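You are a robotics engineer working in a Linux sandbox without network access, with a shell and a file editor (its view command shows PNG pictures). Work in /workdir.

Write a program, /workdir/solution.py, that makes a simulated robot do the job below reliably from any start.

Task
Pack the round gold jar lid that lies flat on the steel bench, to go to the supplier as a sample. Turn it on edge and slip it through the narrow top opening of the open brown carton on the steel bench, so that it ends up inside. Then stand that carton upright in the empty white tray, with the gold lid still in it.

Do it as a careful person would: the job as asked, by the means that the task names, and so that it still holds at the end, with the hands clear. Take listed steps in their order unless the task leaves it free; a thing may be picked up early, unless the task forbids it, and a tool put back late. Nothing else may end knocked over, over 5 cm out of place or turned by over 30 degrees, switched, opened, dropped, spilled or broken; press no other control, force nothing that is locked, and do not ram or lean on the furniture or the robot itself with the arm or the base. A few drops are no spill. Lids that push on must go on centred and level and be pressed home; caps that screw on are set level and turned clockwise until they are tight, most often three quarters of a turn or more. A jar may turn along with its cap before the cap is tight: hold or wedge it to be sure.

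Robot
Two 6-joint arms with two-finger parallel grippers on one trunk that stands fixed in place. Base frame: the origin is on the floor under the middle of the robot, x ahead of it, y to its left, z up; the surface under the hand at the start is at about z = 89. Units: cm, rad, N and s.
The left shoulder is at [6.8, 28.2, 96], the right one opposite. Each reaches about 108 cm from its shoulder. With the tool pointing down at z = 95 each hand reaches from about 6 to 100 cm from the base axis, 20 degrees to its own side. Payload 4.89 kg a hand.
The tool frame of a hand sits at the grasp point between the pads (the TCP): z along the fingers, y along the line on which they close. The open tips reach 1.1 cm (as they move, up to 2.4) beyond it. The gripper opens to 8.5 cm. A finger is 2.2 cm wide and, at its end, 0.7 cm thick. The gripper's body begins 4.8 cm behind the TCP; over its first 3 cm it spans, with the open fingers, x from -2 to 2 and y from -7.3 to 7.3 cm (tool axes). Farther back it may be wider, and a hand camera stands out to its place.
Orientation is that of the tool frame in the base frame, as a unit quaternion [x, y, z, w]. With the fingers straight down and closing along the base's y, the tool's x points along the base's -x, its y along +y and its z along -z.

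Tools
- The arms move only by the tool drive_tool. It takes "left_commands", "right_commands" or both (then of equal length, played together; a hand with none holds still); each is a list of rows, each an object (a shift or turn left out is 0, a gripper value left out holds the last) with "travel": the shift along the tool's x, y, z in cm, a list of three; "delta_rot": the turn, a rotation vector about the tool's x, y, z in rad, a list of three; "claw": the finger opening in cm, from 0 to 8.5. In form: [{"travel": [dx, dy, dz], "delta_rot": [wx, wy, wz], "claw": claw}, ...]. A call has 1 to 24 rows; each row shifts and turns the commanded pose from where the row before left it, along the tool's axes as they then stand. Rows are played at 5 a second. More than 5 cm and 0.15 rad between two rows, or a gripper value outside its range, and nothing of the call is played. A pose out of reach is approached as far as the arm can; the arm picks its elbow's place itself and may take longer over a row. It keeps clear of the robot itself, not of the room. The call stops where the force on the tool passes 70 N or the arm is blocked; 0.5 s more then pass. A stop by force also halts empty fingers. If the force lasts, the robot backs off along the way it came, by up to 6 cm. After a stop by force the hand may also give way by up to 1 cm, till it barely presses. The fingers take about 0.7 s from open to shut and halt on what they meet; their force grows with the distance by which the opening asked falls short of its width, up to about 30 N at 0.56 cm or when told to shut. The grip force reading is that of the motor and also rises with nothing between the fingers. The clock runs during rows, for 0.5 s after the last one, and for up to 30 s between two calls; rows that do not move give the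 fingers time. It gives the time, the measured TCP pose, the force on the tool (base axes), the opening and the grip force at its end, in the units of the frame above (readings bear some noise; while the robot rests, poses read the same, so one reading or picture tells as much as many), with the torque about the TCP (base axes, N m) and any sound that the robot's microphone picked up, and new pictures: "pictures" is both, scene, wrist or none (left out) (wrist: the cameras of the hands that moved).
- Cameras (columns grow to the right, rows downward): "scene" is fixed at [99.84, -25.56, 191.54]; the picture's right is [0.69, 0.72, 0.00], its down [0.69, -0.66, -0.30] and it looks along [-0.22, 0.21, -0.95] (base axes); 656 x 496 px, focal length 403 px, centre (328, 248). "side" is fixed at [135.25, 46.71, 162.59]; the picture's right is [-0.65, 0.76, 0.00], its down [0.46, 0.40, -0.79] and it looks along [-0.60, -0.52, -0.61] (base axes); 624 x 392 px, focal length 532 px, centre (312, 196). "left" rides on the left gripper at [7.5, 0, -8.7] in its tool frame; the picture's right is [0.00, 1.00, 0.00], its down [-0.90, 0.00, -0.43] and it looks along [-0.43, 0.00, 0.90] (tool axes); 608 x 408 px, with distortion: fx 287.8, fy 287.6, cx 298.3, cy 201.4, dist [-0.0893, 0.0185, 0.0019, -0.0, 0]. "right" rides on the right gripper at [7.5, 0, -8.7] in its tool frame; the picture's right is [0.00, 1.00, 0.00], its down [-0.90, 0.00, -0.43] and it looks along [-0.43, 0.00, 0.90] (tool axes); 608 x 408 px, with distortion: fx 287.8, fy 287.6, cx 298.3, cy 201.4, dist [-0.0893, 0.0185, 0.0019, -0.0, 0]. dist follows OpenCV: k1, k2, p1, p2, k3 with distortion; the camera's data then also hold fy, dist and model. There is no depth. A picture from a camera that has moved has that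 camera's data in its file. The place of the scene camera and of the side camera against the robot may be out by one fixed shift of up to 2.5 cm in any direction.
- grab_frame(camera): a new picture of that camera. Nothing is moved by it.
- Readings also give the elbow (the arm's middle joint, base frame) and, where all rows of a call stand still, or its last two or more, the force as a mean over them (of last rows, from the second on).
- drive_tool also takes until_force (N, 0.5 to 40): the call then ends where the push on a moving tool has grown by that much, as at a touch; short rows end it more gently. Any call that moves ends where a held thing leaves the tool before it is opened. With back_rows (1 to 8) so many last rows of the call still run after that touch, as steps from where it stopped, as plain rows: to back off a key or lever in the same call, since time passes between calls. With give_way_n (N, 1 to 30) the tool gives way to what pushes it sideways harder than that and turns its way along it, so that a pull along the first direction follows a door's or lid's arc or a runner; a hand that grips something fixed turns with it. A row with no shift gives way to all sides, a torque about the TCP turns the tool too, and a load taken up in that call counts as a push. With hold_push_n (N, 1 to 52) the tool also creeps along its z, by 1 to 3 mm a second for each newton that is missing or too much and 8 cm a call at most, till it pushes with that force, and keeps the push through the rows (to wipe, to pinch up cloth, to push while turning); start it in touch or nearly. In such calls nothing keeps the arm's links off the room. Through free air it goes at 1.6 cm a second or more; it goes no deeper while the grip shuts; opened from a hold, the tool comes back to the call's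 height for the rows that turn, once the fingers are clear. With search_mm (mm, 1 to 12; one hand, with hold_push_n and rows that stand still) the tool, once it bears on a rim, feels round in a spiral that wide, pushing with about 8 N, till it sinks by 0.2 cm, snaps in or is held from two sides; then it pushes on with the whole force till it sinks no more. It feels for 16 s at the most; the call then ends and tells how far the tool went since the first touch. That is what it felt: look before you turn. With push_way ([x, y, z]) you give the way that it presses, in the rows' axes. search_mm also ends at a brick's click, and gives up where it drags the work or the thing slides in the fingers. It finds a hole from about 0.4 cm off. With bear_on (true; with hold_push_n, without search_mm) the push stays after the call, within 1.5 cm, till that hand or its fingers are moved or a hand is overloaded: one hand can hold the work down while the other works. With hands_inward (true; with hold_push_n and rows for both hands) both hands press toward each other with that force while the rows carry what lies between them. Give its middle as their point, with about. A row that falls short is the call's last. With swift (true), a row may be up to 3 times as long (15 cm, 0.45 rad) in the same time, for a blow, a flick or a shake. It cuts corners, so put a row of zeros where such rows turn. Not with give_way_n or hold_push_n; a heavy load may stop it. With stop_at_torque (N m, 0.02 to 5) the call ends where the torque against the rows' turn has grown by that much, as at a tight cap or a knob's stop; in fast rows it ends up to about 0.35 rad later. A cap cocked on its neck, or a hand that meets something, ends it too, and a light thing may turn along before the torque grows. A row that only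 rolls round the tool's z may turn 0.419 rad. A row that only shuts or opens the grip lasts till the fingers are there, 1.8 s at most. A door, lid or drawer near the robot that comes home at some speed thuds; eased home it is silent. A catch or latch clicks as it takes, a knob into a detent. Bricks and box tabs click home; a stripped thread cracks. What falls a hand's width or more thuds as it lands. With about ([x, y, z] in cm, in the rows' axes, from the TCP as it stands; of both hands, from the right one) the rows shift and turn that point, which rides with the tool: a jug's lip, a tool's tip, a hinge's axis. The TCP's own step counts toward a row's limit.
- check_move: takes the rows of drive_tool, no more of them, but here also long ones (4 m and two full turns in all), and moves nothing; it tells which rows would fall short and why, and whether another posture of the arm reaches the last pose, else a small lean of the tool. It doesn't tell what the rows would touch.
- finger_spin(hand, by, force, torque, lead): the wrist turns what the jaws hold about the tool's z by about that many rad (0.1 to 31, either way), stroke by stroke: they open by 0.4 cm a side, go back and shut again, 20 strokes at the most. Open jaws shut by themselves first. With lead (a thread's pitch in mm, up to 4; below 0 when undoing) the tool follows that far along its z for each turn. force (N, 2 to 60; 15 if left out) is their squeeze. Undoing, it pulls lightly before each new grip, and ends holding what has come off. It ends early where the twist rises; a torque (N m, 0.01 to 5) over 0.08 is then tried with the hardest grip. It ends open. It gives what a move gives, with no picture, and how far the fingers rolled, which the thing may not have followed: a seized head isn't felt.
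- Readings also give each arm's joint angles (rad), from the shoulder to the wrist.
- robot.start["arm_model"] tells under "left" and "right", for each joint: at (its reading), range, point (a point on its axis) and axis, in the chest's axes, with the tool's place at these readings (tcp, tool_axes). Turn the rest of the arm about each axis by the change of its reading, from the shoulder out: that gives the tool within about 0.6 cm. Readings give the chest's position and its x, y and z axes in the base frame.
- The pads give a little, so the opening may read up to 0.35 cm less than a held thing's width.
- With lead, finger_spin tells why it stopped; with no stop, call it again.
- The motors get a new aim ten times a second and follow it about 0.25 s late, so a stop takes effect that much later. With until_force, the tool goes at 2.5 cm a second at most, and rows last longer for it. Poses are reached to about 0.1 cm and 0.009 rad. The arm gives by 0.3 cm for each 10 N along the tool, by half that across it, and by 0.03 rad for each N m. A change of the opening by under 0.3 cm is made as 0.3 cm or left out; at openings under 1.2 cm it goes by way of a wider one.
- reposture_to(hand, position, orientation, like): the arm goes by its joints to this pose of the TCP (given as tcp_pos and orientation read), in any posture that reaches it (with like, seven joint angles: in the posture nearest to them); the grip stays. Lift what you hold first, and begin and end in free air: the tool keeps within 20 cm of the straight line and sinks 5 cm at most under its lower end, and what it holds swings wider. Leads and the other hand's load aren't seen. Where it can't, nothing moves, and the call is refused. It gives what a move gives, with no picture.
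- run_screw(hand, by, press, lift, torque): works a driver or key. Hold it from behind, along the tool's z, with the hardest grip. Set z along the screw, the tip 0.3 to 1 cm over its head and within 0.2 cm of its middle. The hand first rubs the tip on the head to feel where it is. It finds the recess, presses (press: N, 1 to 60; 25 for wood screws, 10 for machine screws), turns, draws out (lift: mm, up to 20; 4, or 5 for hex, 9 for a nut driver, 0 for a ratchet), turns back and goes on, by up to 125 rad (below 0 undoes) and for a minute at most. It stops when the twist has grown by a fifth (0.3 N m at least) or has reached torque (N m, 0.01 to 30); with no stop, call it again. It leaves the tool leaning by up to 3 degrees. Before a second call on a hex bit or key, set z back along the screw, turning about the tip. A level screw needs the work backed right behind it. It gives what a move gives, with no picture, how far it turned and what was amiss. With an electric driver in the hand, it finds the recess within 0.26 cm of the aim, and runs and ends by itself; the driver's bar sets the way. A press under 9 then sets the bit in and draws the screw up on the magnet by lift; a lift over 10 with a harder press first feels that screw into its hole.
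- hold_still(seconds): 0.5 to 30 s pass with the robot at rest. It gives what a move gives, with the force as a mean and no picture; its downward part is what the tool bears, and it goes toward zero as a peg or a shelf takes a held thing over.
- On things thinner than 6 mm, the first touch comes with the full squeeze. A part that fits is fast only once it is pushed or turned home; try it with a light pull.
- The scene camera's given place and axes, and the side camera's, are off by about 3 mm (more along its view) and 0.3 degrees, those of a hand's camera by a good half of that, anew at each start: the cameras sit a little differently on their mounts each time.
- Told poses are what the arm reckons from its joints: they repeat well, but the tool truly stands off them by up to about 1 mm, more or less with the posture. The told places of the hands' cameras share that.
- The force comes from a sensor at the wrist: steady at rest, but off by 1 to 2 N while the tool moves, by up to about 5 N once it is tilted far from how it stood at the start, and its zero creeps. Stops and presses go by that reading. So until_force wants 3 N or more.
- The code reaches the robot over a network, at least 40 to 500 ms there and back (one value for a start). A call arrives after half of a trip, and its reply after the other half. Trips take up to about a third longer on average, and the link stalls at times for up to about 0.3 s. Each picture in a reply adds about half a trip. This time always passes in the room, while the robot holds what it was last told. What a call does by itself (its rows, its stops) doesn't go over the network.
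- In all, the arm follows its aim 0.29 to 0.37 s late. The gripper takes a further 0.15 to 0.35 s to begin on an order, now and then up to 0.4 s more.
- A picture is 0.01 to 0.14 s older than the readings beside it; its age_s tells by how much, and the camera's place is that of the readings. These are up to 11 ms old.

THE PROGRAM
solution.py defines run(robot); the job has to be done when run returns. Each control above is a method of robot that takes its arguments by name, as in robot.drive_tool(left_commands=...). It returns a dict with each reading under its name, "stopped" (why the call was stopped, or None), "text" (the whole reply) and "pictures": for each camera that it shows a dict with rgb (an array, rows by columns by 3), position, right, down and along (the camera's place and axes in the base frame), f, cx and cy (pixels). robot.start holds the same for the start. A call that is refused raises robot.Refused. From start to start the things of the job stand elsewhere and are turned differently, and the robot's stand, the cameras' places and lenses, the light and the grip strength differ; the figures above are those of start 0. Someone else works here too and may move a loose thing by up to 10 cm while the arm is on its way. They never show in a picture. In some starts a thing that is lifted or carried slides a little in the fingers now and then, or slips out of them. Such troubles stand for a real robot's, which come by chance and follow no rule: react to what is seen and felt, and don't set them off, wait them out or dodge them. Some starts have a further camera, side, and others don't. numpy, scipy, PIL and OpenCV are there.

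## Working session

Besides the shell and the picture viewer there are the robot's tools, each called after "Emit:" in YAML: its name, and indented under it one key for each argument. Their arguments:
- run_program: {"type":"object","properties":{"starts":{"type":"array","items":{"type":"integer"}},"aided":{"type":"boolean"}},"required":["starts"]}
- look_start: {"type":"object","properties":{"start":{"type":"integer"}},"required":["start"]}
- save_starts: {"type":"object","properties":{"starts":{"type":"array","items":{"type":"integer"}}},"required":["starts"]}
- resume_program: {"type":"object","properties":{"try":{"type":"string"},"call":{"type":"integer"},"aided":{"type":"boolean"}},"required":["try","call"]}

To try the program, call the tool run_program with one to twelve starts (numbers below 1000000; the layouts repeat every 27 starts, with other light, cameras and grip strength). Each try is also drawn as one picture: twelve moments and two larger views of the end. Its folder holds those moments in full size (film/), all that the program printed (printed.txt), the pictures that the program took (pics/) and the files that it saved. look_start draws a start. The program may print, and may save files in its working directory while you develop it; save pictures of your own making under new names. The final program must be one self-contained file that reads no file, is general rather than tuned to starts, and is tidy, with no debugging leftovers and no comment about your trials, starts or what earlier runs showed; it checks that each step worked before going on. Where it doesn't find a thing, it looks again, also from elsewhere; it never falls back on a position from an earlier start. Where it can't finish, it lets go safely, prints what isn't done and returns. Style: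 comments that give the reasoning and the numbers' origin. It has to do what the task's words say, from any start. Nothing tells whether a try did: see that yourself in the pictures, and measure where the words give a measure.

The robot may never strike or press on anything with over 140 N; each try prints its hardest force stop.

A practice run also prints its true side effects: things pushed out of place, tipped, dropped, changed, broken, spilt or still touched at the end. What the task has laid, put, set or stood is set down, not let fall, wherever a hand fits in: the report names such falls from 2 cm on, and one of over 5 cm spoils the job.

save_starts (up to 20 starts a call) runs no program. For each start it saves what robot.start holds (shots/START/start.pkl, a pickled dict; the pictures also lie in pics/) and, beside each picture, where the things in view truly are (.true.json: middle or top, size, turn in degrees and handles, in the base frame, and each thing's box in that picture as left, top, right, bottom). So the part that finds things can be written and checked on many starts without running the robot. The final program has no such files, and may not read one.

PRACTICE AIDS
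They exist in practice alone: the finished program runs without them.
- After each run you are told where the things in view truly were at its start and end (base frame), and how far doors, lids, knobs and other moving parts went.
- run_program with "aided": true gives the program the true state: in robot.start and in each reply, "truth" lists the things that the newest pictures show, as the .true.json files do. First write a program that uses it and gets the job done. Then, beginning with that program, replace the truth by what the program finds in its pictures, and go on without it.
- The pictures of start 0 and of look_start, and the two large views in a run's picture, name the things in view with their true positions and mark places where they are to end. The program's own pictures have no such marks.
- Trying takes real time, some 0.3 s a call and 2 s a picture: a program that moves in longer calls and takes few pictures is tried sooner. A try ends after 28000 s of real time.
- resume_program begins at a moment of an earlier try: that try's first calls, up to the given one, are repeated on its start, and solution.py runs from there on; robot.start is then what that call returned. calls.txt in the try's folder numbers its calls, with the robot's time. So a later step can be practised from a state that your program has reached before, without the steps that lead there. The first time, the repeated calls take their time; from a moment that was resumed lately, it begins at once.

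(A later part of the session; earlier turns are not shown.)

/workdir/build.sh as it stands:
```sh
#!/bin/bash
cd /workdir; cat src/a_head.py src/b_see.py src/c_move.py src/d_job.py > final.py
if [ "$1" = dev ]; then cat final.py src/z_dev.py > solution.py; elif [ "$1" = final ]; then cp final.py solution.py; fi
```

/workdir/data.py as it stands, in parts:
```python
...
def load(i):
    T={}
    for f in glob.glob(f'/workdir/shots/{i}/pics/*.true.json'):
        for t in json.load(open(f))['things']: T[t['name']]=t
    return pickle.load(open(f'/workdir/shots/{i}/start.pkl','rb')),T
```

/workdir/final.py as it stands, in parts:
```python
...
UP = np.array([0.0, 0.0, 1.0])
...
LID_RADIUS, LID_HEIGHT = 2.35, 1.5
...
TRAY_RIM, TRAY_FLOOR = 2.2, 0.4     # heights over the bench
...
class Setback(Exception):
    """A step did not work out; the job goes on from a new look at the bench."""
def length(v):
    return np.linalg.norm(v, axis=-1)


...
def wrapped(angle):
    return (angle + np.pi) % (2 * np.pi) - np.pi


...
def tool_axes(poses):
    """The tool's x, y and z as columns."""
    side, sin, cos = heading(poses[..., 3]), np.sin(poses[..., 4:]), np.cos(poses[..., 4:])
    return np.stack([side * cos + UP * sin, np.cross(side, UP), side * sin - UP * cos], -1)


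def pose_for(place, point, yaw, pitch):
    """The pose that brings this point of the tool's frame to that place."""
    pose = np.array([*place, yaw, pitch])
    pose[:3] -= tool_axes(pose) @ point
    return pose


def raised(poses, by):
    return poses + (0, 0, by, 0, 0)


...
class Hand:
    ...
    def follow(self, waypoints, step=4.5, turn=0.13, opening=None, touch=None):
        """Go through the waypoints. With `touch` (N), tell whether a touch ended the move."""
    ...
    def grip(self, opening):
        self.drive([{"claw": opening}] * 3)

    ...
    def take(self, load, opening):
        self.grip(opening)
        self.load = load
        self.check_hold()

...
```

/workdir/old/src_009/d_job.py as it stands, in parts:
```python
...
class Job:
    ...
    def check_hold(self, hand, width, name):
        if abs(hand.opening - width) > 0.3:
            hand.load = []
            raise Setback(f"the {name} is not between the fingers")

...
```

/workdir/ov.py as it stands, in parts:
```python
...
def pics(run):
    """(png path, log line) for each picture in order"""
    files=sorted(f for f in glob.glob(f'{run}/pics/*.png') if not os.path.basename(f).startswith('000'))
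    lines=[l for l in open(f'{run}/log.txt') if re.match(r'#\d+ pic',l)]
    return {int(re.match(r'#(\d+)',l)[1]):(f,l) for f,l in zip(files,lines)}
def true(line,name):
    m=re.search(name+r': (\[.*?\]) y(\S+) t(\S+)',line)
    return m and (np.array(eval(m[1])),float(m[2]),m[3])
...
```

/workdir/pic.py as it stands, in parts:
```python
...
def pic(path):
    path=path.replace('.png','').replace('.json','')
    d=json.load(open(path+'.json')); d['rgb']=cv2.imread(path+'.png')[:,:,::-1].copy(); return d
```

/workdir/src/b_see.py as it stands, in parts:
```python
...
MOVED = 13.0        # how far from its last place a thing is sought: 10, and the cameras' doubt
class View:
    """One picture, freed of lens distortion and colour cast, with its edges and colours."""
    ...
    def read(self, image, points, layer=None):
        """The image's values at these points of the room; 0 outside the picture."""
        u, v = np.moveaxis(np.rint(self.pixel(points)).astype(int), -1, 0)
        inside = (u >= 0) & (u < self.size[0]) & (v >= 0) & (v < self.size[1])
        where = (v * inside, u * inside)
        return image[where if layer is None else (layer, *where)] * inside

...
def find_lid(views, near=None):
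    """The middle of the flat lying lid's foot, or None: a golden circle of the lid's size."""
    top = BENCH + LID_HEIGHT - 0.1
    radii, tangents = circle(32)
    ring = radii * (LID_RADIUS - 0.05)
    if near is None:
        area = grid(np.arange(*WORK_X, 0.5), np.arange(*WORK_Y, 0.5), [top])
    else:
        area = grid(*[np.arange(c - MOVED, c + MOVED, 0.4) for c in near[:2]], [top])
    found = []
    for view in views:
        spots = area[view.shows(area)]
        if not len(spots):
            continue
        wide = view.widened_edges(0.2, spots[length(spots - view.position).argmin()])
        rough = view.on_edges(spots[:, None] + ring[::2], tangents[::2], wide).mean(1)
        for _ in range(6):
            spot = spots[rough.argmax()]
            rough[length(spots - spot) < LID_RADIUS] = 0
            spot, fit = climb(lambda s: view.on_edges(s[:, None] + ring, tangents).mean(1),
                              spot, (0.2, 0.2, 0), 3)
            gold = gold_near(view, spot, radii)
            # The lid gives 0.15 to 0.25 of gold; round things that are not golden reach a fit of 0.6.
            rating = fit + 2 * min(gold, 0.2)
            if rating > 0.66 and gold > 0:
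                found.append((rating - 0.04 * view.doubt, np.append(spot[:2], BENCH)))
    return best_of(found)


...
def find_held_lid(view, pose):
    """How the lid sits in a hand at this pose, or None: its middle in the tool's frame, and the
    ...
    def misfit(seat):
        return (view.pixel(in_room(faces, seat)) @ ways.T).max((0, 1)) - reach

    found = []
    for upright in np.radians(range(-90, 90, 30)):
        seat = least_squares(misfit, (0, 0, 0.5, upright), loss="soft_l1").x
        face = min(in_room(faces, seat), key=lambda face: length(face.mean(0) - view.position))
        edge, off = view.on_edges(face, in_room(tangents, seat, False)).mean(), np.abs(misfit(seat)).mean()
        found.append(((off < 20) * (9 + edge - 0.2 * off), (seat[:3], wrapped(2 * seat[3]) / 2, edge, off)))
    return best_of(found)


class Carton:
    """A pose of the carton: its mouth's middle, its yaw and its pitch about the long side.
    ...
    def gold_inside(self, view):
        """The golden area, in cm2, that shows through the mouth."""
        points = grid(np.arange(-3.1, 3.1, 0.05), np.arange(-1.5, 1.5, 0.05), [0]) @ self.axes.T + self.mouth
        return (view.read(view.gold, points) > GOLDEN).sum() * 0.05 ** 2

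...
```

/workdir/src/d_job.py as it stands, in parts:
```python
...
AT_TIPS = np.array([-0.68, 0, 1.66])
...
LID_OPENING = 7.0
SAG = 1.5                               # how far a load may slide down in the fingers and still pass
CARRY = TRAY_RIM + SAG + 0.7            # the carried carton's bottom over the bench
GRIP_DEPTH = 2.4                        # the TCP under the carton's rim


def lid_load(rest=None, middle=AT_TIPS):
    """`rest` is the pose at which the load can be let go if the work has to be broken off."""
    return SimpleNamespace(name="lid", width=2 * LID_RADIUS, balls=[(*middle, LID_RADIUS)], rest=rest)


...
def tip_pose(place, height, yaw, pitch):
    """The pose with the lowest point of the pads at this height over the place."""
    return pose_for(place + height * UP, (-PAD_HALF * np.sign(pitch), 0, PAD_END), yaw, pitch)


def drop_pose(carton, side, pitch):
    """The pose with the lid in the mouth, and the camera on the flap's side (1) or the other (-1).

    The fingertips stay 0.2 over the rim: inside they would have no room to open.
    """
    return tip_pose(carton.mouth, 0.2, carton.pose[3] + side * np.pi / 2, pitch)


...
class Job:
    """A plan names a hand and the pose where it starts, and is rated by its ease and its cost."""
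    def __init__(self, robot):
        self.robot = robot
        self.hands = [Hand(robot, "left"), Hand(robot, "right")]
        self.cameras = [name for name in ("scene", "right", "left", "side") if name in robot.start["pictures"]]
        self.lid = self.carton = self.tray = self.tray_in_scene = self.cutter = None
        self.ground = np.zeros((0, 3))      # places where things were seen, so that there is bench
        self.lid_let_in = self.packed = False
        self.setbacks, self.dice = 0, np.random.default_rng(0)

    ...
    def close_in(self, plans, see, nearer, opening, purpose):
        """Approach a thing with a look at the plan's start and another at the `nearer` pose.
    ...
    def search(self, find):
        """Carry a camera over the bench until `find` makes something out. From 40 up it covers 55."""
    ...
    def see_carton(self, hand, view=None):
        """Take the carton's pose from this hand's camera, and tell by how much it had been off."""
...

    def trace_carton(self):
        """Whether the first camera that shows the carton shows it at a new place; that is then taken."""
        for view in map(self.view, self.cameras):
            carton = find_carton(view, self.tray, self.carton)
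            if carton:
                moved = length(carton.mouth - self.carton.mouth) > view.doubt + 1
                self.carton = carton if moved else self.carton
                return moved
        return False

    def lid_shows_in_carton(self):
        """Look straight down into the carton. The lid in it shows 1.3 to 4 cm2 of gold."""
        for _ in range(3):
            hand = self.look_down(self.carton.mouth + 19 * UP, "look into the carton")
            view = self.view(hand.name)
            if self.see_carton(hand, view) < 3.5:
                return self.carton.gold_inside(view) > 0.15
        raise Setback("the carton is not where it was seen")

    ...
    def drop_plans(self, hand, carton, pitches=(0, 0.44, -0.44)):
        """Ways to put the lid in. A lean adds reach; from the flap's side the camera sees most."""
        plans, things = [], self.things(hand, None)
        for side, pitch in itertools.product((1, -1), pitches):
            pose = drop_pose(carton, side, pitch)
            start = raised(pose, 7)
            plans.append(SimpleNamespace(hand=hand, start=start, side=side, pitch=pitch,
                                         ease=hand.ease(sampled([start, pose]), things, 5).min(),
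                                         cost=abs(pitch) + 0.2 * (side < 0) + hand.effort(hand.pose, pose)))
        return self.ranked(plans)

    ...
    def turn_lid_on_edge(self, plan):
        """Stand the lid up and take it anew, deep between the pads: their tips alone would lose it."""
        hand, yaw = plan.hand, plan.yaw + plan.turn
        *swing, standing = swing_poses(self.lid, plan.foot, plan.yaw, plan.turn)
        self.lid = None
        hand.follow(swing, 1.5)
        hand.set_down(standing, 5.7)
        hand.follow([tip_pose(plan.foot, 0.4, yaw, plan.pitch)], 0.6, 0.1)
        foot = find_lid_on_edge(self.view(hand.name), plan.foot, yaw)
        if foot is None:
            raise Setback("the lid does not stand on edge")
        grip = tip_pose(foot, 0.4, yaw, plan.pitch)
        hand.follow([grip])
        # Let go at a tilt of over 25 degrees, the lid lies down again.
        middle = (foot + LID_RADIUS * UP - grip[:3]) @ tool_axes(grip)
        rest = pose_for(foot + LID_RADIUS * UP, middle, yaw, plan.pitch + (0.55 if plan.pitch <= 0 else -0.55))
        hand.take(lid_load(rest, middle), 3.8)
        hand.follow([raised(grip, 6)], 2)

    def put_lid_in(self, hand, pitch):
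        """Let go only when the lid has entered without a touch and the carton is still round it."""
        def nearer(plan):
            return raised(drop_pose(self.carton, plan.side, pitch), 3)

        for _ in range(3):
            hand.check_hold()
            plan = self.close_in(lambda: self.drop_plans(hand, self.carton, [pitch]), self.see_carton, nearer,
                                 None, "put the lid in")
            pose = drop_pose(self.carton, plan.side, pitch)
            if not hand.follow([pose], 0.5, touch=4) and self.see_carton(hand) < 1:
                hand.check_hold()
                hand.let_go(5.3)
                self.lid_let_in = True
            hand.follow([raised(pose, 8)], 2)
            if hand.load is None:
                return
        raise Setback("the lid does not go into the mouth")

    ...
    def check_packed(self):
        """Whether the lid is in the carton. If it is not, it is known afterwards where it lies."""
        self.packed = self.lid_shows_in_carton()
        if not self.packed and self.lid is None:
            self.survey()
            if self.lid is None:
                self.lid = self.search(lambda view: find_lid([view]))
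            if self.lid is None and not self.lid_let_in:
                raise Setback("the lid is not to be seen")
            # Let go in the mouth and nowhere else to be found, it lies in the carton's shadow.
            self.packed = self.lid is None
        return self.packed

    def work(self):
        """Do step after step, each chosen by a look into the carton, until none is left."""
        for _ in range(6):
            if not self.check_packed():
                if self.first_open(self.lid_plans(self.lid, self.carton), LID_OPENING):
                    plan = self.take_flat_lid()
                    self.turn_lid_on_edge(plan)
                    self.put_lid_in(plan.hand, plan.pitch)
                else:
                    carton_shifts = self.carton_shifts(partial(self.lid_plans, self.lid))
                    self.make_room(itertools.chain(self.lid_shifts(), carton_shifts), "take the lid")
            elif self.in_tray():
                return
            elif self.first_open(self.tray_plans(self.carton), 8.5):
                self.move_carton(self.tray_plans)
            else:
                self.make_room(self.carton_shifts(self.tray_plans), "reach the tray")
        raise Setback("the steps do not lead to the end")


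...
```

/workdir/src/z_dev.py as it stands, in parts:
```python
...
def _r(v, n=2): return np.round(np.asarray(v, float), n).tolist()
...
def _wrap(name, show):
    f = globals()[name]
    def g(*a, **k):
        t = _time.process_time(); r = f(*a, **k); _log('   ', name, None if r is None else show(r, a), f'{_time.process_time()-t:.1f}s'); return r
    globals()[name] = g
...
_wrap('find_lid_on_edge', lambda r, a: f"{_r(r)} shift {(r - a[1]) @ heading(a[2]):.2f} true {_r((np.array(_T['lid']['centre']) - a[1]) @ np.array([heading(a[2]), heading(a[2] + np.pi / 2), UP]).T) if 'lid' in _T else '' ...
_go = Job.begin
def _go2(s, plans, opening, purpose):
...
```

```bash
cd /workdir && ls -la gold.pkl 2>&1; python3 - <<'E'
import pickle,numpy as np
R=pickle.load(open('/workdir/gold.pkl','rb')); R=[r for r in R if not r[0].endswith(' up')]
A=np.array([r[1:] for r in R]); doubt,d,fit,go,gn=A.T
T=d<doubt+0.8; F=d>5
print(T.sum(),F.sum())
for nm,m in (('hand',doubt<1),('fixed',doubt>1)):
    print(nm,'true gn',np.percentile(gn[T&m&(fit>.3)],[0,1,5,25,50,95]).round(2),'go',np.percentile(go[T&m&(fit>.3)],[0,1,5,25,50,95]).round(2))
old=(fit+2*np.minimum(go,.2)>.66)&(go>0)
print('old',(old&T).sum(),(old&F).sum())
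for k,cap,th,mn in [(1.3,.3,.66,0),(1.3,.3,.66,.05),(1.5,.3,.7,.05),(1.5,.25,.66,.05),(2,.2,.66,0.05),(2,.2,.7,0.05),(2,.2,.72,0.05),(1.5,.25,.7,.05)]:
    new=(fit+k*np.minimum(gn,cap)>th)&(gn>mn); print(k,cap,th,mn,(new&T).sum(),(new&F).sum())
new=(fit+1.5*np.minimum(gn,.25)>.6)&(gn>0.03)
for r,n,f in zip(R,new,F):
    if n and f: print(r[0],np.round(r[1:],2))
E
```

```text
-rw-r--r-- 1 agent agent 532539 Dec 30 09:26 gold.pkl
625 3266
hand true gn [0.02 0.08 0.22 0.32 0.35 0.49] go [-0.    0.04  0.13  0.19  0.22  0.26]
fixed true gn [-0.11  0.    0.06  0.26  0.34  0.38] go [-0.09  0.    0.05  0.17  0.22  0.27]
old 570 2
1.3 0.3 0.66 0 573 0
1.3 0.3 0.66 0.05 573 0
1.5 0.3 0.7 0.05 571 0
1.5 0.25 0.66 0.05 579 1
2 0.2 0.66 0.05 588 2
2 0.2 0.7 0.05 583 2
2 0.2 0.72 0.05 578 1
1.5 0.25 0.7 0.05 571 0
10 left [ 0.3  28.98  0.38  0.15  0.17]
27 left [ 0.3  35.31  0.44  0.16  0.16]
runs/011_start210/pics/004_right.png [3.000e-01 2.635e+01 5.100e-01 1.000e-02 6.000e-02]
```

```bash
cd /workdir && python3 - <<'E'
p='src/b_see.py'; s=open(p).read()
def rep(a,b):
    global s
    assert s.count(a)==1,(s.count(a),a)
    s=s.replace(a,b)
rep('''            # The lid gives 0.15 to 0.25 of gold; round things that are not golden reach a fit of 0.6.
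            rating = fit + 2 * min(gold, 0.2)
            if rating > 0.66 and gold > 0:''','''            # Round things that are not golden reach a fit of 0.6, so the edge alone must not do.
            rating = fit + 1.3 * min(gold, 0.3)
            if rating > 0.66 and gold > 0.05:''')
rep('''        found.append(((off < 20) * (9 + edge - 0.2 * off), (seat[:3], wrapped(2 * seat[3]) / 2, edge, off)))
''','''        # In plain view it fits within 1.5 px; partly behind the flap it is off by 3 or more.
        if off < 2 and edge > 0.2 and length(seat[:3]) < 2 * LID_RADIUS:
            found.append((1 + edge - 0.2 * off, (seat[:3], wrapped(2 * seat[3]) / 2)))
''')
open(p,'w').write(s)

p='src/d_job.py'; s=open(p).read()
rep('''SAG = 1.5                               # how far a load may slide down in the fingers and still pass
CARRY = TRAY_RIM + SAG + 0.7            # the carried carton's bottom over the bench
''','''SAG = 1.5                               # how far the lid may slide down in the fingers and still swing
CARRY = TRAY_RIM + 2.6                  # a carried load's bottom over the bench: low, with room to slide
''')
rep('''def lid_load(rest=None, middle=AT_TIPS):
    """`rest` is the pose at which the load can be let go if the work has to be broken off."""
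    return SimpleNamespace(name="lid", width=2 * LID_RADIUS, balls=[(*middle, LID_RADIUS)], rest=rest)
''','''def lid_load(rest=None, middle=AT_TIPS, upright=None):
    """`rest` is the pose at which the load can be let go if the work has to be broken off."""
    return SimpleNamespace(name="lid", width=2 * LID_RADIUS, balls=[(*middle, LID_RADIUS)], rest=rest,
                           middle=middle, upright=upright)


def upright_lid_load(grip, middle, upright):
    """The lid taken on edge. It is put back with a tilt: from 0.45 on it lies down again."""
    pitch = 0 if abs(upright) > 0.55 else upright + (0.55 if upright <= 0 else -0.55)
    return lid_load(np.append(grip[:4], pitch), middle, upright)
''')
rep('''def drop_pose(carton, side, pitch):
    """The pose with the lid in the mouth, and the camera on the flap's side (1) or the other (-1).

    The fingertips stay 0.2 over the rim: inside they would have no room to open.
    """
    return tip_pose(carton.mouth, 0.2, carton.pose[3] + side * np.pi / 2, pitch)
''','''def drop_pose(carton, side, pitch, load):
    """The pose with the lid in the mouth, and the camera on the flap's side (1) or the other (-1).

    The fingertips stay 0.2 over the rim: inside they would have no room to open. Where the lid
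    has slid aside, the hand makes up for it, and from 0.6 on it rises along the flap's slope.
    """
    yaw = carton.pose[3] + side * np.pi / 2
    pose = tip_pose(carton.mouth, 0.2, yaw, pitch)
    aside = (pose[:3] + tool_axes(pose) @ load.middle - carton.mouth) @ carton.back if load else 0
    return pose + (*(max(-aside - 0.6, 0) * UP - aside * carton.back), 0, 0)
''')
rep('''            pose = drop_pose(carton, side, pitch)
''','''            pose = drop_pose(carton, side, pitch, hand.load)
''')
rep('''        # Let go at a tilt of over 25 degrees, the lid lies down again.
        middle = (foot + LID_RADIUS * UP - grip[:3]) @ tool_axes(grip)
        rest = pose_for(foot + LID_RADIUS * UP, middle, yaw, plan.pitch + (0.55 if plan.pitch <= 0 else -0.55))
        hand.take(lid_load(rest, middle), 3.8)
''','''        middle = (foot + LID_RADIUS * UP - grip[:3]) @ tool_axes(grip)
        hand.take(upright_lid_load(grip, middle, plan.pitch), 3.8)
''')
rep('''    def put_lid_in(self, hand, pitch):
        """Let go only when the lid has entered without a touch and the carton is still round it."""
        def nearer(plan):
            return raised(drop_pose(self.carton, plan.side, pitch), 3)

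        for _ in range(3):
            hand.check_hold()
            plan = self.close_in(lambda: self.drop_plans(hand, self.carton, [pitch]), self.see_carton, nearer,
                                 None, "put the lid in")
            pose = drop_pose(self.carton, plan.side, pitch)
            if not hand.follow([pose], 0.5, touch=4) and self.see_carton(hand) < 1:
''','''    def put_lid_in(self, hand):
        """Let go only when the lid has entered without a touch and the carton is still round it."""
        def drop(plan):
            return drop_pose(self.carton, plan.side, plan.pitch, hand.load)

        for _ in range(3):
            plan = self.close_in(lambda: self.drop_plans(hand, self.carton, [hand.load.upright]),
                                 self.see_lid_and_carton, lambda plan: raised(drop(plan), 3), None,
                                 "put the lid in")
            pose = drop(plan)
            if not hand.follow([pose], 0.5, touch=4) and self.see_lid_and_carton(hand) < 1:
''')
rep("self.put_lid_in(plan.hand, plan.pitch)","self.put_lid_in(plan.hand)")
rep('''    def trace_carton(self):''','''    def see_lid_and_carton(self, hand):
        """The same with the lid in the hand, which may have slid or turned there."""
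        hand.check_hold()
        view, load = self.view(hand.name), hand.load
        middle, upright = find_held_lid(view, hand.pose) or (load.middle, load.upright)
        turned = abs(upright - load.upright) > 0.15      # less is the picture's own doubt
        hand.load = upright_lid_load(load.rest, middle, upright if turned else load.upright)
        if abs(hand.load.upright) > 0.6:                 # the fingers would lie on the flap
            raise Setback("the lid has turned between the fingers")
        return max(self.see_carton(hand, view), length(middle - load.middle), MOVED * turned)

    def trace_carton(self):''')
open(p,'w').write(s)

p='src/z_dev.py'; s=open(p).read()
rep("_go = Job.begin","_wrap('find_held_lid', lambda r, a: f'{_r(r[0])} up {np.degrees(r[1]):.0f}')\n_go = Job.begin")
open(p,'w').write(s)
E
./build.sh && cat > t_gin.py <<'E'
from ov import *
# gold inside for every look into the carton
for run in sorted(glob.glob('runs/01[1-8]*')):
    if not os.path.exists(run+'/log.txt'): continue
    L=open(run+'/log.txt').read().split('\n'); P=pics(run); o=[]; look=False
    for i,l in enumerate(L):
        if l.startswith('>>'): look='look into' in l
        m=re.match(r'#(\d+) pic (left|right)',l)
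        if m and look and int(m[1]) in P and 'find_carton [' in L[i+1]:
            look=False
            c=Carton([*eval(re.search(r'\[.*?\]',L[i+1])[0]),np.radians(float(re.search(r' y(\S+)',L[i+1])[1])),0])
            t=true(l,'lid'); ins='?' if 'soap box' not in l else ('IN' if t and length(t[0][:2]-c.mouth[:2])<3.6 else 'no')
            g=re.search(r'gold (\S+)',L[i+1])
            o.append(f"#{m[1]} {ins} {g and g[1]}>{c.gold_inside(View(pic(P[int(m[1])][0]))):.2f}")
    print(run[5:],' | '.join(o))
E
python3 t_gin.py
```

```text
011_start200 #8 no 0.01>0.04 | #36 IN 2.87>4.53 | #51 IN 1.36>4.65
011_start201 #8 no 0.00>0.00 | #37 IN 1.01>4.46 | #52 IN 2.86>4.43
011_start202 #8 no 0.00>0.00 | #35 IN 3.54>4.55 | #51 IN 2.04>4.24
011_start203 #8 no 0.00>0.00 | #35 no 0.00>0.00 | #49 no 0.00>0.00 | #63 no 0.00>0.00 | #93 IN 2.35>4.64 | #107 IN 2.76>5.02
011_start204 #8 no 0.00>0.00 | #38 IN 2.91>4.55 | #53 IN 3.08>4.41
011_start205 #8 no 0.00>0.00 | #34 IN 3.12>4.29 | #50 IN 1.91>4.67
011_start206 #8 no 0.00>0.00 | #27 no 0.00>0.00 | #54 IN 2.87>4.35 | #68 IN 2.83>4.32
011_start207 #8 no 0.00>0.00 | #36 IN 3.59>4.49 | #52 IN 2.31>4.43
011_start208 #8 no 0.00>0.00 | #38 IN 2.55>4.29 | #52 IN 3.20>4.54
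011_start209 #8 no 0.00>0.00 | #35 IN 1.88>6.27 | #50 IN 1.23>6.84
011_start210 #8 no 0.00>0.00 | #22 no 0.00>0.00 | #49 IN 3.33>4.37 | #63 IN 3.48>4.58
011_start211 #8 no 0.00>0.00 | #35 IN 3.32>4.36 | #50 IN 2.27>4.66
012_start212 #19 no 0.00>0.00 | #55 no 0.00>0.00 | #83 IN 3.66>4.34 | #105 IN 3.58>4.58 | #119 IN 3.39>4.70
012_start213 #8 no 0.00>0.00 | #10 no 0.00>0.00 | #21 no 0.00>0.00 | #54 IN 3.16>4.77 | #72 IN 2.74>4.62
012_start214 #8 no 0.00>0.00 | #10 no 0.00>0.00 | #45 no 0.00>0.00 | #73 IN 2.05>4.34 | #96 IN 3.27>4.38 | #112 IN 3.11>4.42
012_start215 #8 no 0.00>0.00 | #10 no 0.00>0.00 | #28 no 0.00>0.00 | #39 no 0.00>0.00 | #73 no 0.00>0.00 | #101 IN 3.40>4.51 | #115 IN 3.08>4.62
012_start217 #8 no 0.00>0.00 | #10 no 0.00>0.00 | #21 no 0.00>0.00 | #53 IN 2.00>4.56 | #76 IN 2.48>4.59 | #91 IN 3.48>4.65
012_start219 #8 no 0.00>0.00 | #10 no 0.00>0.00 | #22 no 0.01>0.00 | #46 no 0.00>0.00 | #81 no 0.01>0.03 | #112 IN 3.65>4.86 | #137 IN 3.54>4.67 | #153 IN 3.02>4.67
012_start221 #8 no 0.00>0.00 | #10 no 0.00>0.00 | #23 no 0.00>0.00 | #47 no 0.00>0.00
012_start223 #8 no 0.00>0.00 | #10 no 0.00>0.00 | #42 IN 1.40>4.37 | #65 IN 2.52>4.31 | #80 IN 3.26>4.54
015_start212 #8 no 0.00>0.00 | #10 no 0.00>0.00 | #19 no 0.00>0.00 | #52 IN 3.59>4.54 | #69 IN 3.32>4.68
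015_start213 #8 no 0.00>0.00 | #10 no 0.00>0.00 | #43 IN 3.48>4.74 | #67 IN 3.59>5.42 | #83 IN 2.44>4.82
015_start216 #8 no 0.00>0.00 | #10 no 0.00>0.00 | #43 IN 2.30>6.26 | #59 IN 3.32>6.37 | #74 IN 1.18>6.56
015_start219 #8 no 0.00>0.00 | #10 no 0.00>0.01 | #43 IN 3.49>4.94 | #60 IN 2.91>4.59
015_start221 #8 no 0.00>0.00 | #10 no 0.00>0.00 | #24 no 0.00>0.00 | #61 IN 1.88>6.83 | #78 IN 1.23>6.82
015_start223 #8 no 0.00>0.00 | #10 no 0.00>0.00 | #40 no 0.00>0.00 | #68 no 0.00>0.00 | #91 no 0.00>0.00 | #113 no 0.00>0.00 | #125 no 0.00>0.00 | #137 no 0.00>0.00 | #156 no 0.00>0.00
017_start223 #8 no 0.00>0.00 | #36 no 0.00>0.00 | #66 IN 1.77>4.36 | #81 IN 3.48>4.64
017_start237 #8 no 0.00>0.00 | #16 no 0.00>0.00 | #24 no 0.00>0.00 | #32 no 0.00>0.00 | #40 no 0.00>0.00 | #53 no 0.00>0.00 | #82 IN 3.64>4.44 | #96 IN 3.39>4.48
017_start242 #8 no 0.00>0.00 | #21 no 0.00>0.00 | #50 IN 2.85>4.20 | #65 IN 2.58>4.23
017_start243 #8 no 0.00>0.00 | #40 IN 3.39>4.47 | #54 IN 3.99>4.59 | #69 IN 3.30>4.39
018_start300 #8 ? 0.00>0.00 | #62 ? 0.00>0.00 | #93 ? 0.00>0.00 | #117 ? 0.00>0.00 | #145 ? 0.00>0.00 | #167 ? 0.00>0.00 | #197 ? 3.38>4.26 | #212 ? 3.11>4.63
018_start301 #8 ? 0.00>0.00 | #38 ? 1.25>6.70 | #53 ? 0.42>6.41
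018_start302 #8 ? 0.00>0.00 | #37 ? 3.41>4.31 | #52 ? 2.82>4.51
018_start303 #8 ? 0.00>0.00 | #40 ? 3.20>4.33 | #55 ? 3.09>4.43
018_start304 #8 ? 0.00>0.00 | #37 ? 1.44>3.99 | #52 ? 3.37>4.74
018_start305 #8 ? 0.00>0.00 | #37 ? 0.06>4.58 | #72 ? 3.35>4.61
018_start306 #8 ? 0.00>0.00 | #39 ? 2.62>4.25 | #55 ? 2.82>4.44
018_start307 #8 ? 0.00>0.00 | #37 ? 2.62>4.11 | #52 ? 3.36>4.57
018_start308 #8 ? 0.00>0.00 | #38 ? 1.99>7.03 | #53 ? 0.04>6.80
018_start309 #8 ? 0.00>0.00 | #37 ? 1.67>4.43 | #52 ? 3.22>4.35
018_start310 #8 ? 0.00>0.00 | #36 ? 0.00>0.00 | #65 ? 3.49>4.40 | #81 ? 3.00>4.41
018_start311 #8 ? 0.00>0.00 | #63 ? 0.00>0.00 | #123 ? 0.00>0.00 | #151 ? 0.00>0.00 | #191 ? 2.98>4.21 | #193 ? 2.94>4.11 | #207 ? 3.41>4.67
```

```bash
cd /workdir && python3 - <<'E'
p='src/d_job.py'; s=open(p).read()
def rep(a,b):
    global s
    assert s.count(a)==1,(s.count(a),a)
    s=s.replace(a,b)
rep('''        """Look straight down into the carton. The lid in it shows 1.3 to 4 cm2 of gold."""
''','''        """Look straight down into the carton. On its floor the lid shows 4 to 7 cm2, on its rim 13."""
''')
rep('''                return self.carton.gold_inside(view) > 0.15
''','''                gold = self.carton.gold_inside(view)
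                if gold > 10:
                    raise Setback("the lid lies on top of the carton")
                return gold > 1
''')
rep("        self.lid_let_in = self.packed = False\n","        self.packed = False\n")
rep("                self.lid_let_in = True\n","")
rep('''            if self.lid is None and not self.lid_let_in:
                raise Setback("the lid is not to be seen")
            # Let go in the mouth and nowhere else to be found, it lies in the carton's shadow.
            self.packed = self.lid is None
''','''            if self.lid is None:
                raise Setback("the lid is not to be seen")
''')
open(p,'w').write(s)
E
./build.sh dev && python3 -c "import solution" && rm -f log.txt
```

```text
(no output)
```

Emit:
run_program:
  starts: [300,311,312,313,314,315,316,317,318,319,320,321]

```text
start 300: the program ran to its end; ended at 702 s after 407 calls; force stops 0; side effects: mica/cap on the floor; picture: runs/019_start300/film.png
truly, at the start (base frame, cm): lid middle [78.2, 25.0, 89.7], turned -90.0 degrees; box top [62.1, 6.0, 89.4], turned -122.0 degrees; soap box middle [62.1, 6.0, 94.0], turned -122.0 degrees; white drying tray top [96.6, -27.7, 89.4], turned -41.0 degrees; soap box flap middle [65.1, 4.2, 100.7], turned to 135.0 degrees (shut 0.0, open 135.0); batch card middle [69.0, -31.0, 89.0], turned -87.0 degrees
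truly, at the end (base frame, cm): lid middle [30.6, 30.7, 0.7], turned -140.0 degrees; box top [61.9, 5.8, 89.4], turned -119.0 degrees; soap box middle [61.9, 5.8, 94.0], turned -119.0 degrees; white drying tray top [96.6, -27.7, 89.4], turned -41.0 degrees; batch card middle [69.0, -31.0, 89.0], turned -87.0 degrees
truly, parts that move: soap box flap turns from 0 (shut) to 135 (open) degrees: 135 at the start, 135 to 135 on the way, 135 at the end; soap cutter handle turns from 0 (shut) to 74 (open) degrees: 74 at the start, 74 to 74 on the way, 74 at the end; eleventh wire peg turns from 0 (shut) to 360 (open) degrees: -0 at the start, -0 to -0 on the way, -0 at the end
Setback: the lid has turned between the fingers
Setback: the lid is not between the fingers
Setback: the lid is not to be seen
Setback: the lid is not to be seen
Setback: the lid is not to be seen
Setback: the lid is not to be seen
Setback: the lid is not to be seen
Setback: the lid is not to be seen
Setback: the lid is not to be seen
Setback: the lid is not to be seen
Setback: the lid is not to be seen
Setback: the lid is not to be seen
Setback: the lid is not to be seen
Setback: the lid is not to be seen
Not done: the lid is not in the carton, and the carton does not stand in the tray.

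start 311: the program ran to its end; ended at 280 s after 164 calls; force stops 0; side effects: none; picture: runs/019_start311/film.png
truly, at the start (base frame, cm): lid middle [67.9, 20.0, 89.7], turned -90.0 degrees; box top [48.9, 19.3, 89.4], turned 109.0 degrees; soap box middle [48.9, 19.3, 94.0], turned 109.0 degrees; white drying tray top [68.3, -9.3, 89.4], turned -129.0 degrees; soap box flap middle [45.6, 18.2, 100.7], turned to 135.0 degrees (shut 0.0, open 135.0); drying tray middle [68.3, -9.3, 90.1], turned -129.0 degrees; batch card middle [59.0, -36.0, 89.0], turned -87.0 degrees
truly, at the end (base frame, cm): lid middle [66.7, -12.7, 92.2], turned -71.0 degrees; box top [66.6, -11.8, 89.8], turned 109.0 degrees; soap box middle [66.6, -11.8, 94.4], turned 109.0 degrees; white drying tray top [68.3, -9.3, 89.4], turned -129.0 degrees; batch card middle [59.0, -36.0, 89.0], turned -87.0 degrees; soap box flap middle [63.3, -12.9, 101.1], turned to 135.0 degrees (shut 0.0, open 135.0); soap cutter handle middle [91.4, 50.0, 104.9], turned to 74.0 degrees (shut 0.0, open 74.0)
truly, parts that move: soap box flap turns from 0 (shut) to 135 (open) degrees: 135 at the start, 135 to 135 on the way, 135 at the end; soap cutter handle turns from 0 (shut) to 74 (open) degrees: 74 at the start, 74 to 74 on the way, 74 at the end; eleventh wire peg turns from 0 (shut) to 360 (open) degrees: -0 at the start, -0 to -0 on the way, -0 at the end; tenth wire peg turns from 0 (shut) to 360 (open) degrees: -0 at the start, -0 to -0 on the way, -0 at the end; ninth wire peg turns from 0 (shut) to 360 (open) degrees: 0 at the start, 0 to 0 on the way, 0 at the end; eighth wire peg turns from 0 (shut) to 360 (open) degrees: -0 at the start, -0 to -0 on the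 way, -0 at the end; sixth wire peg turns from 0 (shut) to 360 (open) degrees: 0 at the start, 0 to 0 on the way, 0 at the end; fifth wire peg turns from 0 (shut) to 360 (open) degrees: 0 at the start, 0 to 0 on the way, 0 at the end
Setback: the lid does not stand on edge
Setback: the lid is not between the fingers
Setback: the lid is not between the fingers
Setback: the lid is not between the fingers
Done: the lid is in the carton, which stands in the tray.

start 312: the program ran to its end; ended at 111 s after 58 calls; force stops 0; side effects: none; picture: runs/019_start312/film.png
truly, at the start (base frame, cm): lid middle [73.0, 20.0, 89.7], turned -90.0 degrees; box top [74.3, 3.0, 89.4], turned -98.0 degrees; soap box middle [74.3, 3.0, 94.0], turned -98.0 degrees; white drying tray top [86.3, -24.8, 89.4], turned 68.0 degrees; batch card middle [64.0, -36.0, 89.0], turned -87.0 degrees; soap box flap middle [77.7, 2.5, 100.7], turned to 135.0 degrees (shut 0.0, open 135.0)
truly, at the end (base frame, cm): box top [86.3, -24.6, 89.8], turned -97.0 degrees; soap box middle [86.3, -24.6, 94.4], turned -97.0 degrees; white drying tray top [86.3, -24.8, 89.4], turned 68.0 degrees; batch card middle [64.0, -36.0, 89.0], turned -87.0 degrees
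truly, parts that move: soap box flap turns from 0 (shut) to 135 (open) degrees: 135 at the start, 135 to 135 on the way, 135 at the end; eleventh wire peg turns from 0 (shut) to 360 (open) degrees: -0 at the start, -0 to -0 on the way, -0 at the end; tenth wire peg turns from 0 (shut) to 360 (open) degrees: -0 at the start, -0 to -0 on the way, -0 at the end; ninth wire peg turns from 0 (shut) to 360 (open) degrees: 0 at the start, 0 to 0 on the way, 0 at the end; soap cutter handle turns from 0 (shut) to 74 (open) degrees: 74 at the start, 74 to 74 on the way, 74 at the end; eighth wire peg turns from 0 (shut) to 360 (open) degrees: -0 at the start, -0 to -0 on the way, -0 at the end; sixth wire peg turns from 0 (shut) to 360 (open) degrees: 0 at the start, 0 to 0 on the way, 0 at the end
Done: the lid is in the carton, which stands in the tray.

start 313: the program ran to its end; ended at 118 s after 57 calls; force stops 0; side effects: none; picture: runs/019_start313/film.png
truly, at the start (base frame, cm): lid middle [65.0, 26.4, 89.7], turned -90.0 degrees; box top [46.9, 30.0, 89.4], turned 125.0 degrees; soap box middle [46.9, 30.0, 94.0], turned 125.0 degrees; white drying tray top [84.7, -30.5, 89.4], turned 48.0 degrees; soap box flap middle [44.0, 28.0, 100.7], turned to 135.0 degrees (shut 0.0, open 135.0); batch card middle [59.0, -36.0, 89.0], turned -87.0 degrees; drying tray middle [84.7, -30.5, 90.1], turned 48.0 degrees; soap cutter handle middle [91.4, 50.0, 104.9], turned to 74.0 degrees (shut 0.0, open 74.0)
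truly, at the end (base frame, cm): lid middle [87.2, -28.2, 92.1], turned 123.0 degrees; box top [87.0, -28.0, 89.8], turned 125.0 degrees; soap box middle [87.0, -28.0, 94.4], turned 125.0 degrees; white drying tray top [84.7, -30.5, 89.4], turned 48.0 degrees; batch card middle [59.0, -36.0, 89.0], turned -87.0 degrees; soap box flap middle [84.1, -30.0, 101.1], turned to 135.0 degrees (shut 0.0, open 135.0); soap cutter handle middle [91.4, 50.0, 104.9], turned to 74.0 degrees (shut 0.0, open 74.0)
truly, parts that move: soap box flap turns from 0 (shut) to 135 (open) degrees: 135 at the start, 135 to 135 on the way, 135 at the end; soap cutter handle turns from 0 (shut) to 74 (open) degrees: 74 at the start, 74 to 74 on the way, 74 at the end; eleventh wire peg turns from 0 (shut) to 360 (open) degrees: -0 at the start, -0 to -0 on the way, -0 at the end; ninth wire peg turns from 0 (shut) to 360 (open) degrees: 0 at the start, 0 to 0 on the way, 0 at the end; sixth wire peg turns from 0 (shut) to 360 (open) degrees: 0 at the start, 0 to 0 on the way, 0 at the end; fifth wire peg turns from 0 (shut) to 360 (open) degrees: 0 at the start, 0 to 0 on the way, 0 at the end
Done: the lid is in the carton, which stands in the tray.

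start 314: the program ran to its end; ended at 100 s after 56 calls; force stops 0; side effects: none; picture: runs/019_start314/film.png
truly, at the start (base frame, cm): lid middle [65.0, 32.1, 89.7], turned -90.0 degrees; box top [63.5, 14.5, 89.4], turned 124.0 degrees; soap box middle [63.5, 14.5, 94.0], turned 124.0 degrees; white drying tray top [75.4, -11.9, 89.4], turned -89.0 degrees; soap box flap middle [60.6, 12.6, 100.7], turned to 135.0 degrees (shut 0.0, open 135.0); batch card middle [59.0, -31.0, 89.0], turned -87.0 degrees; drying tray middle [75.4, -11.9, 90.1], turned -89.0 degrees
truly, at the end (base frame, cm): lid middle [75.3, -9.8, 92.2], turned 163.0 degrees; box top [75.4, -8.9, 89.8], turned 163.0 degrees; soap box middle [75.4, -8.9, 94.4], turned 163.0 degrees; white drying tray top [75.4, -11.9, 89.4], turned -90.0 degrees; batch card middle [59.0, -31.0, 89.0], turned -87.0 degrees
truly, parts that move: soap box flap turns from 0 (shut) to 135 (open) degrees: 135 at the start, 135 to 135 on the way, 135 at the end; soap cutter handle turns from 0 (shut) to 74 (open) degrees: 74 at the start, 74 to 74 on the way, 74 at the end; eleventh wire peg turns from 0 (shut) to 360 (open) degrees: -0 at the start, -0 to -0 on the way, -0 at the end; eighth wire peg turns from 0 (shut) to 360 (open) degrees: -0 at the start, -0 to -0 on the way, -0 at the end; sixth wire peg turns from 0 (shut) to 360 (open) degrees: 0 at the start, 0 to 0 on the way, 0 at the end
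Done: the lid is in the carton, which stands in the tray.

start 315: the program ran to its end; ended at 114 s after 57 calls; force stops 0; side effects: none; picture: runs/019_start315/film.png
truly, at the start (base frame, cm): lid middle [70.0, 25.2, 89.7], turned -90.0 degrees; box top [56.3, 32.2, 89.4], turned -7.0 degrees; soap box middle [56.3, 32.2, 94.0], turned -7.0 degrees; white drying tray top [88.3, -20.1, 89.4], turned 42.0 degrees; soap box flap middle [56.7, 35.6, 100.7], turned to 135.0 degrees (shut 0.0, open 135.0); batch card middle [64.0, -36.0, 89.0], turned -87.0 degrees; drying tray middle [88.3, -20.1, 90.1], turned 42.0 degrees
truly, at the end (base frame, cm): lid middle [89.2, -20.6, 92.2], turned 175.0 degrees; box top [88.2, -20.3, 89.8], turned -7.0 degrees; soap box middle [88.2, -20.3, 94.4], turned -7.0 degrees; white drying tray top [88.3, -20.1, 89.4], turned 42.0 degrees; batch card middle [64.0, -36.0, 89.0], turned -87.0 degrees
truly, parts that move: soap box flap turns from 0 (shut) to 135 (open) degrees: 135 at the start, 135 to 135 on the way, 135 at the end; soap cutter handle turns from 0 (shut) to 74 (open) degrees: 74 at the start, 74 to 74 on the way, 74 at the end; eleventh wire peg turns from 0 (shut) to 360 (open) degrees: -0 at the start, -0 to -0 on the way, -0 at the end; ninth wire peg turns from 0 (shut) to 360 (open) degrees: 0 at the start, 0 to 0 on the way, 0 at the end; eighth wire peg turns from 0 (shut) to 360 (open) degrees: -0 at the start, -0 to -0 on the way, -0 at the end; seventh wire peg turns from 0 (shut) to 360 (open) degrees: -0 at the start, -0 to -0 on the way, -0 at the end; sixth wire peg turns from 0 (shut) to 360 (open) degrees: 0 at the start, 0 to 0 on the way, 0 at the end; fifth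 wire peg turns from 0 (shut) to 360 (open) degrees: 0 at the start, 0 to 0 on the way, 0 at the end
Done: the lid is in the carton, which stands in the tray.

start 316: the program ran to its end; ended at 103 s after 56 calls; force stops 0; side effects: none; picture: runs/019_start316/film.png
truly, at the start (base frame, cm): lid middle [70.0, 18.5, 89.7], turned -90.0 degrees; box top [50.7, -15.4, 89.4], turned 132.0 degrees; soap box middle [50.7, -15.4, 94.0], turned 132.0 degrees; white drying tray top [77.3, -6.9, 89.4], turned -44.0 degrees; soap box flap middle [48.1, -17.7, 100.7], turned to 135.0 degrees (shut 0.0, open 135.0); batch card middle [64.0, -41.0, 89.0], turned -87.0 degrees; drying tray middle [77.3, -6.9, 90.1], turned -44.0 degrees
truly, at the end (base frame, cm): lid middle [74.7, -6.2, 92.2], turned 131.0 degrees; box top [74.8, -4.9, 89.8], turned 131.0 degrees; soap box middle [74.8, -4.9, 94.4], turned 131.0 degrees; white drying tray top [77.3, -6.9, 89.4], turned -44.0 degrees; batch card middle [64.0, -41.0, 89.0], turned -87.0 degrees
truly, parts that move: soap box flap turns from 0 (shut) to 135 (open) degrees: 135 at the start, 135 to 135 on the way, 135 at the end; soap cutter handle turns from 0 (shut) to 74 (open) degrees: 74 at the start, 74 to 74 on the way, 74 at the end; eleventh wire peg turns from 0 (shut) to 360 (open) degrees: -0 at the start, -0 to -0 on the way, -0 at the end; tenth wire peg turns from 0 (shut) to 360 (open) degrees: -0 at the start, -0 to -0 on the way, -0 at the end; ninth wire peg turns from 0 (shut) to 360 (open) degrees: 0 at the start, 0 to 0 on the way, 0 at the end; eighth wire peg turns from 0 (shut) to 360 (open) degrees: -0 at the start, -0 to -0 on the way, -0 at the end; seventh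 wire peg turns from 0 (shut) to 360 (open) degrees: -0 at the start, -0 to -0 on the way, -0 at the end
Done: the lid is in the carton, which stands in the tray.

start 317: the program ran to its end; ended at 99 s after 57 calls; force stops 0; side effects: none; picture: runs/019_start317/film.png
truly, at the start (base frame, cm): lid middle [70.0, 29.6, 89.7], turned -90.0 degrees; box top [52.9, -0.7, 89.4], turned -157.0 degrees; soap box middle [52.9, -0.7, 94.0], turned -157.0 degrees; white drying tray top [87.6, -21.8, 89.4], turned 52.0 degrees; soap box flap middle [54.3, -3.9, 100.7], turned to 135.0 degrees (shut 0.0, open 135.0); batch card middle [64.0, -31.0, 89.0], turned -87.0 degrees; drying tray middle [87.6, -21.8, 90.1], turned 52.0 degrees
truly, at the end (base frame, cm): lid middle [84.0, -25.0, 92.1], turned 24.0 degrees; box top [84.8, -24.4, 89.8], turned -156.0 degrees; soap box middle [84.8, -24.4, 94.4], turned -156.0 degrees; white drying tray top [87.6, -21.8, 89.4], turned 52.0 degrees; batch card middle [64.0, -31.0, 89.0], turned -87.0 degrees
truly, parts that move: soap box flap turns from 0 (shut) to 135 (open) degrees: 135 at the start, 135 to 135 on the way, 135 at the end; soap cutter handle turns from 0 (shut) to 74 (open) degrees: 74 at the start, 74 to 74 on the way, 74 at the end; eleventh wire peg turns from 0 (shut) to 360 (open) degrees: -0 at the start, -0 to -0 on the way, -0 at the end; tenth wire peg turns from 0 (shut) to 360 (open) degrees: -0 at the start, -0 to -0 on the way, -0 at the end; ninth wire peg turns from 0 (shut) to 360 (open) degrees: 0 at the start, 0 to 0 on the way, 0 at the end; eighth wire peg turns from 0 (shut) to 360 (open) degrees: -0 at the start, -0 to -0 on the way, -0 at the end;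 seventh wire peg turns from 0 (shut) to 360 (open) degrees: -0 at the start, -0 to -0 on the way, -0 at the end; sixth wire peg turns from 0 (shut) to 360 (open) degrees: 0 at the start, 0 to 0 on the way, 0 at the end
Done: the lid is in the carton, which stands in the tray.

start 318: the program ran to its end; ended at 136 s after 73 calls; force stops 0; side effects: none; picture: runs/019_start318/film.png
truly, at the start (base frame, cm): lid middle [75.0, 23.3, 89.7], turned -90.0 degrees; box top [66.7, 27.7, 89.4], turned -175.0 degrees; soap box middle [66.7, 27.7, 94.0], turned -175.0 degrees; white drying tray top [83.2, -2.7, 89.4], turned 53.0 degrees; soap box flap middle [67.0, 24.2, 100.7], turned to 135.0 degrees (shut 0.0, open 135.0); batch card middle [69.0, -36.0, 89.0], turned -87.0 degrees; drying tray middle [83.2, -2.7, 90.1], turned 53.0 degrees; soap cutter handle middle [101.4, 50.0, 104.9], turned to 74.0 degrees (shut 0.0, open 74.0)
truly, at the end (base frame, cm): lid middle [85.9, -0.7, 92.2], turned -155.0 degrees; box top [84.9, -0.9, 89.8], turned -155.0 degrees; soap box middle [84.9, -0.9, 94.4], turned -155.0 degrees; white drying tray top [83.2, -2.7, 89.4], turned 53.0 degrees; batch card middle [69.0, -36.0, 89.0], turned -87.0 degrees
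truly, parts that move: soap box flap turns from 0 (shut) to 135 (open) degrees: 135 at the start, 135 to 135 on the way, 135 at the end; soap cutter handle turns from 0 (shut) to 74 (open) degrees: 74 at the start, 74 to 74 on the way, 74 at the end; eleventh wire peg turns from 0 (shut) to 360 (open) degrees: -0 at the start, -0 to -0 on the way, -0 at the end; tenth wire peg turns from 0 (shut) to 360 (open) degrees: -0 at the start, -0 to -0 on the way, -0 at the end
Done: the lid is in the carton, which stands in the tray.

start 319: the program ran to its end; ended at 130 s after 59 calls; force stops 0; side effects: none; picture: runs/019_start319/film.png
truly, at the start (base frame, cm): lid middle [61.8, 20.0, 89.7], turned -90.0 degrees; box top [54.9, 1.5, 89.4], turned 163.0 degrees; soap box middle [54.9, 1.5, 94.0], turned 163.0 degrees; white drying tray top [78.8, -30.8, 89.4], turned -98.0 degrees; soap box flap middle [53.9, -1.8, 100.7], turned to 135.0 degrees (shut 0.0, open 135.0); batch card middle [59.0, -36.0, 89.0], turned -87.0 degrees; drying tray middle [78.8, -30.8, 90.1], turned -98.0 degrees
truly, at the end (base frame, cm): lid middle [79.5, -27.8, 92.2], turned 162.0 degrees; box top [79.1, -27.5, 89.8], turned 163.0 degrees; soap box middle [79.1, -27.5, 94.4], turned 163.0 degrees; white drying tray top [78.8, -30.8, 89.4], turned -98.0 degrees; soap box flap middle [78.0, -30.8, 101.1], turned to 135.0 degrees (shut 0.0, open 135.0); batch card middle [59.0, -36.0, 89.0], turned -87.0 degrees; soap cutter handle middle [91.5, 50.0, 104.9], turned to 74.0 degrees (shut 0.0, open 74.0)
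truly, parts that move: soap box flap turns from 0 (shut) to 135 (open) degrees: 135 at the start, 135 to 135 on the way, 135 at the end; soap cutter handle turns from 0 (shut) to 74 (open) degrees: 74 at the start, 74 to 74 on the way, 74 at the end
Done: the lid is in the carton, which stands in the tray.

start 320: the program ran to its end; ended at 110 s after 55 calls; force stops 0; side effects: none; picture: runs/019_start320/film.png
truly, at the start (base frame, cm): lid middle [65.0, 28.5, 89.7], turned -90.0 degrees; box top [52.7, 29.0, 89.4], turned -151.0 degrees; soap box middle [52.7, 29.0, 94.0], turned -151.0 degrees; white drying tray top [79.1, -4.1, 89.4], turned 76.0 degrees; soap box flap middle [54.4, 26.0, 100.7], turned to 135.0 degrees (shut 0.0, open 135.0); batch card middle [59.0, -31.0, 89.0], turned -87.0 degrees; drying tray middle [79.1, -4.1, 90.1], turned 76.0 degrees; soap cutter handle middle [91.5, 55.0, 104.9], turned to 74.0 degrees (shut 0.0, open 74.0)
truly, at the end (base frame, cm): lid middle [79.9, -2.5, 92.2], turned 28.0 degrees; box top [79.3, -1.9, 89.8], turned -151.0 degrees; soap box middle [79.3, -1.9, 94.4], turned -151.0 degrees; white drying tray top [79.1, -4.1, 89.4], turned 76.0 degrees; batch card middle [59.0, -31.0, 89.0], turned -87.0 degrees
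truly, parts that move: soap box flap turns from 0 (shut) to 135 (open) degrees: 135 at the start, 135 to 135 on the way, 135 at the end; soap cutter handle turns from 0 (shut) to 74 (open) degrees: 74 at the start, 74 to 74 on the way, 74 at the end
Done: the lid is in the carton, which stands in the tray.

start 321: the program ran to its end; ended at 256 s after 125 calls; force stops 0; side effects: none; picture: runs/019_start321/film.png
truly, at the start (base frame, cm): lid middle [65.0, 23.5, 89.7], turned -90.0 degrees; box top [48.6, 20.6, 89.4], turned -136.0 degrees; soap box middle [48.6, 20.6, 94.0], turned -136.0 degrees; white drying tray top [84.7, -31.3, 89.4], turned -3.0 degrees; soap box flap middle [51.0, 18.1, 100.7], turned to 135.0 degrees (shut 0.0, open 135.0); batch card middle [59.0, -36.0, 89.0], turned -87.0 degrees; drying tray middle [84.7, -31.3, 90.1], turned -3.0 degrees; eleventh wire peg middle [99.1, 35.2, 113.8], turned to -0.0 degrees (shut 0.0, open 360.0); soap cutter handle middle [91.4, 50.0, 104.9], turned to 74.0 degrees (shut 0.0, open 74.0); tenth wire peg middle [99.1, 38.0, 113.8], turned to -0.0 degrees (shut 0.0, open 360.0); ninth wire peg middle [99.1, 40.9, 113.8], turned to 0.0 degrees (shut 0.0, open 360.0); eighth wire peg middle [99.1, 43.7, 113.8], turned to -0.0 degrees (shut 0.0, open 360.0)
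truly, at the end (base frame, cm): lid middle [83.9, -32.2, 92.2], turned 43.0 degrees; box top [84.4, -31.6, 89.8], turned -137.0 degrees; soap box middle [84.4, -31.6, 94.4], turned -137.0 degrees; white drying tray top [84.7, -31.3, 89.4], turned -3.0 degrees; batch card middle [59.0, -36.0, 89.0], turned -87.0 degrees; soap box flap middle [86.8, -34.1, 101.1], turned to 135.0 degrees (shut 0.0, open 135.0); soap cutter handle middle [91.4, 50.0, 104.9], turned to 74.0 degrees (shut 0.0, open 74.0)
truly, parts that move: soap box flap turns from 0 (shut) to 135 (open) degrees: 135 at the start, 135 to 135 on the way, 135 at the end; eleventh wire peg turns from 0 (shut) to 360 (open) degrees: -0 at the start, -0 to -0 on the way, -0 at the end; soap cutter handle turns from 0 (shut) to 74 (open) degrees: 74 at the start, 74 to 74 on the way, 74 at the end; tenth wire peg turns from 0 (shut) to 360 (open) degrees: -0 at the start, -0 to -0 on the way, -0 at the end; ninth wire peg turns from 0 (shut) to 360 (open) degrees: 0 at the start, 0 to 0 on the way, 0 at the end; eighth wire peg turns from 0 (shut) to 360 (open) degrees: -0 at the start, -0 to -0 on the way, -0 at the end; seventh wire peg turns from 0 (shut) to 360 (open) degrees: -0 at the start, -0 to -0 on the way, -0 at the end; sixth wire peg turns from 0 (shut) to 360 (open) degrees: 0 at the start, 0 to 0 on the way, 0 at the end
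Setback: the lid has turned between the fingers
Setback: the lid is not between the fingers
Done: the lid is in the carton, which stands in the tray.
```

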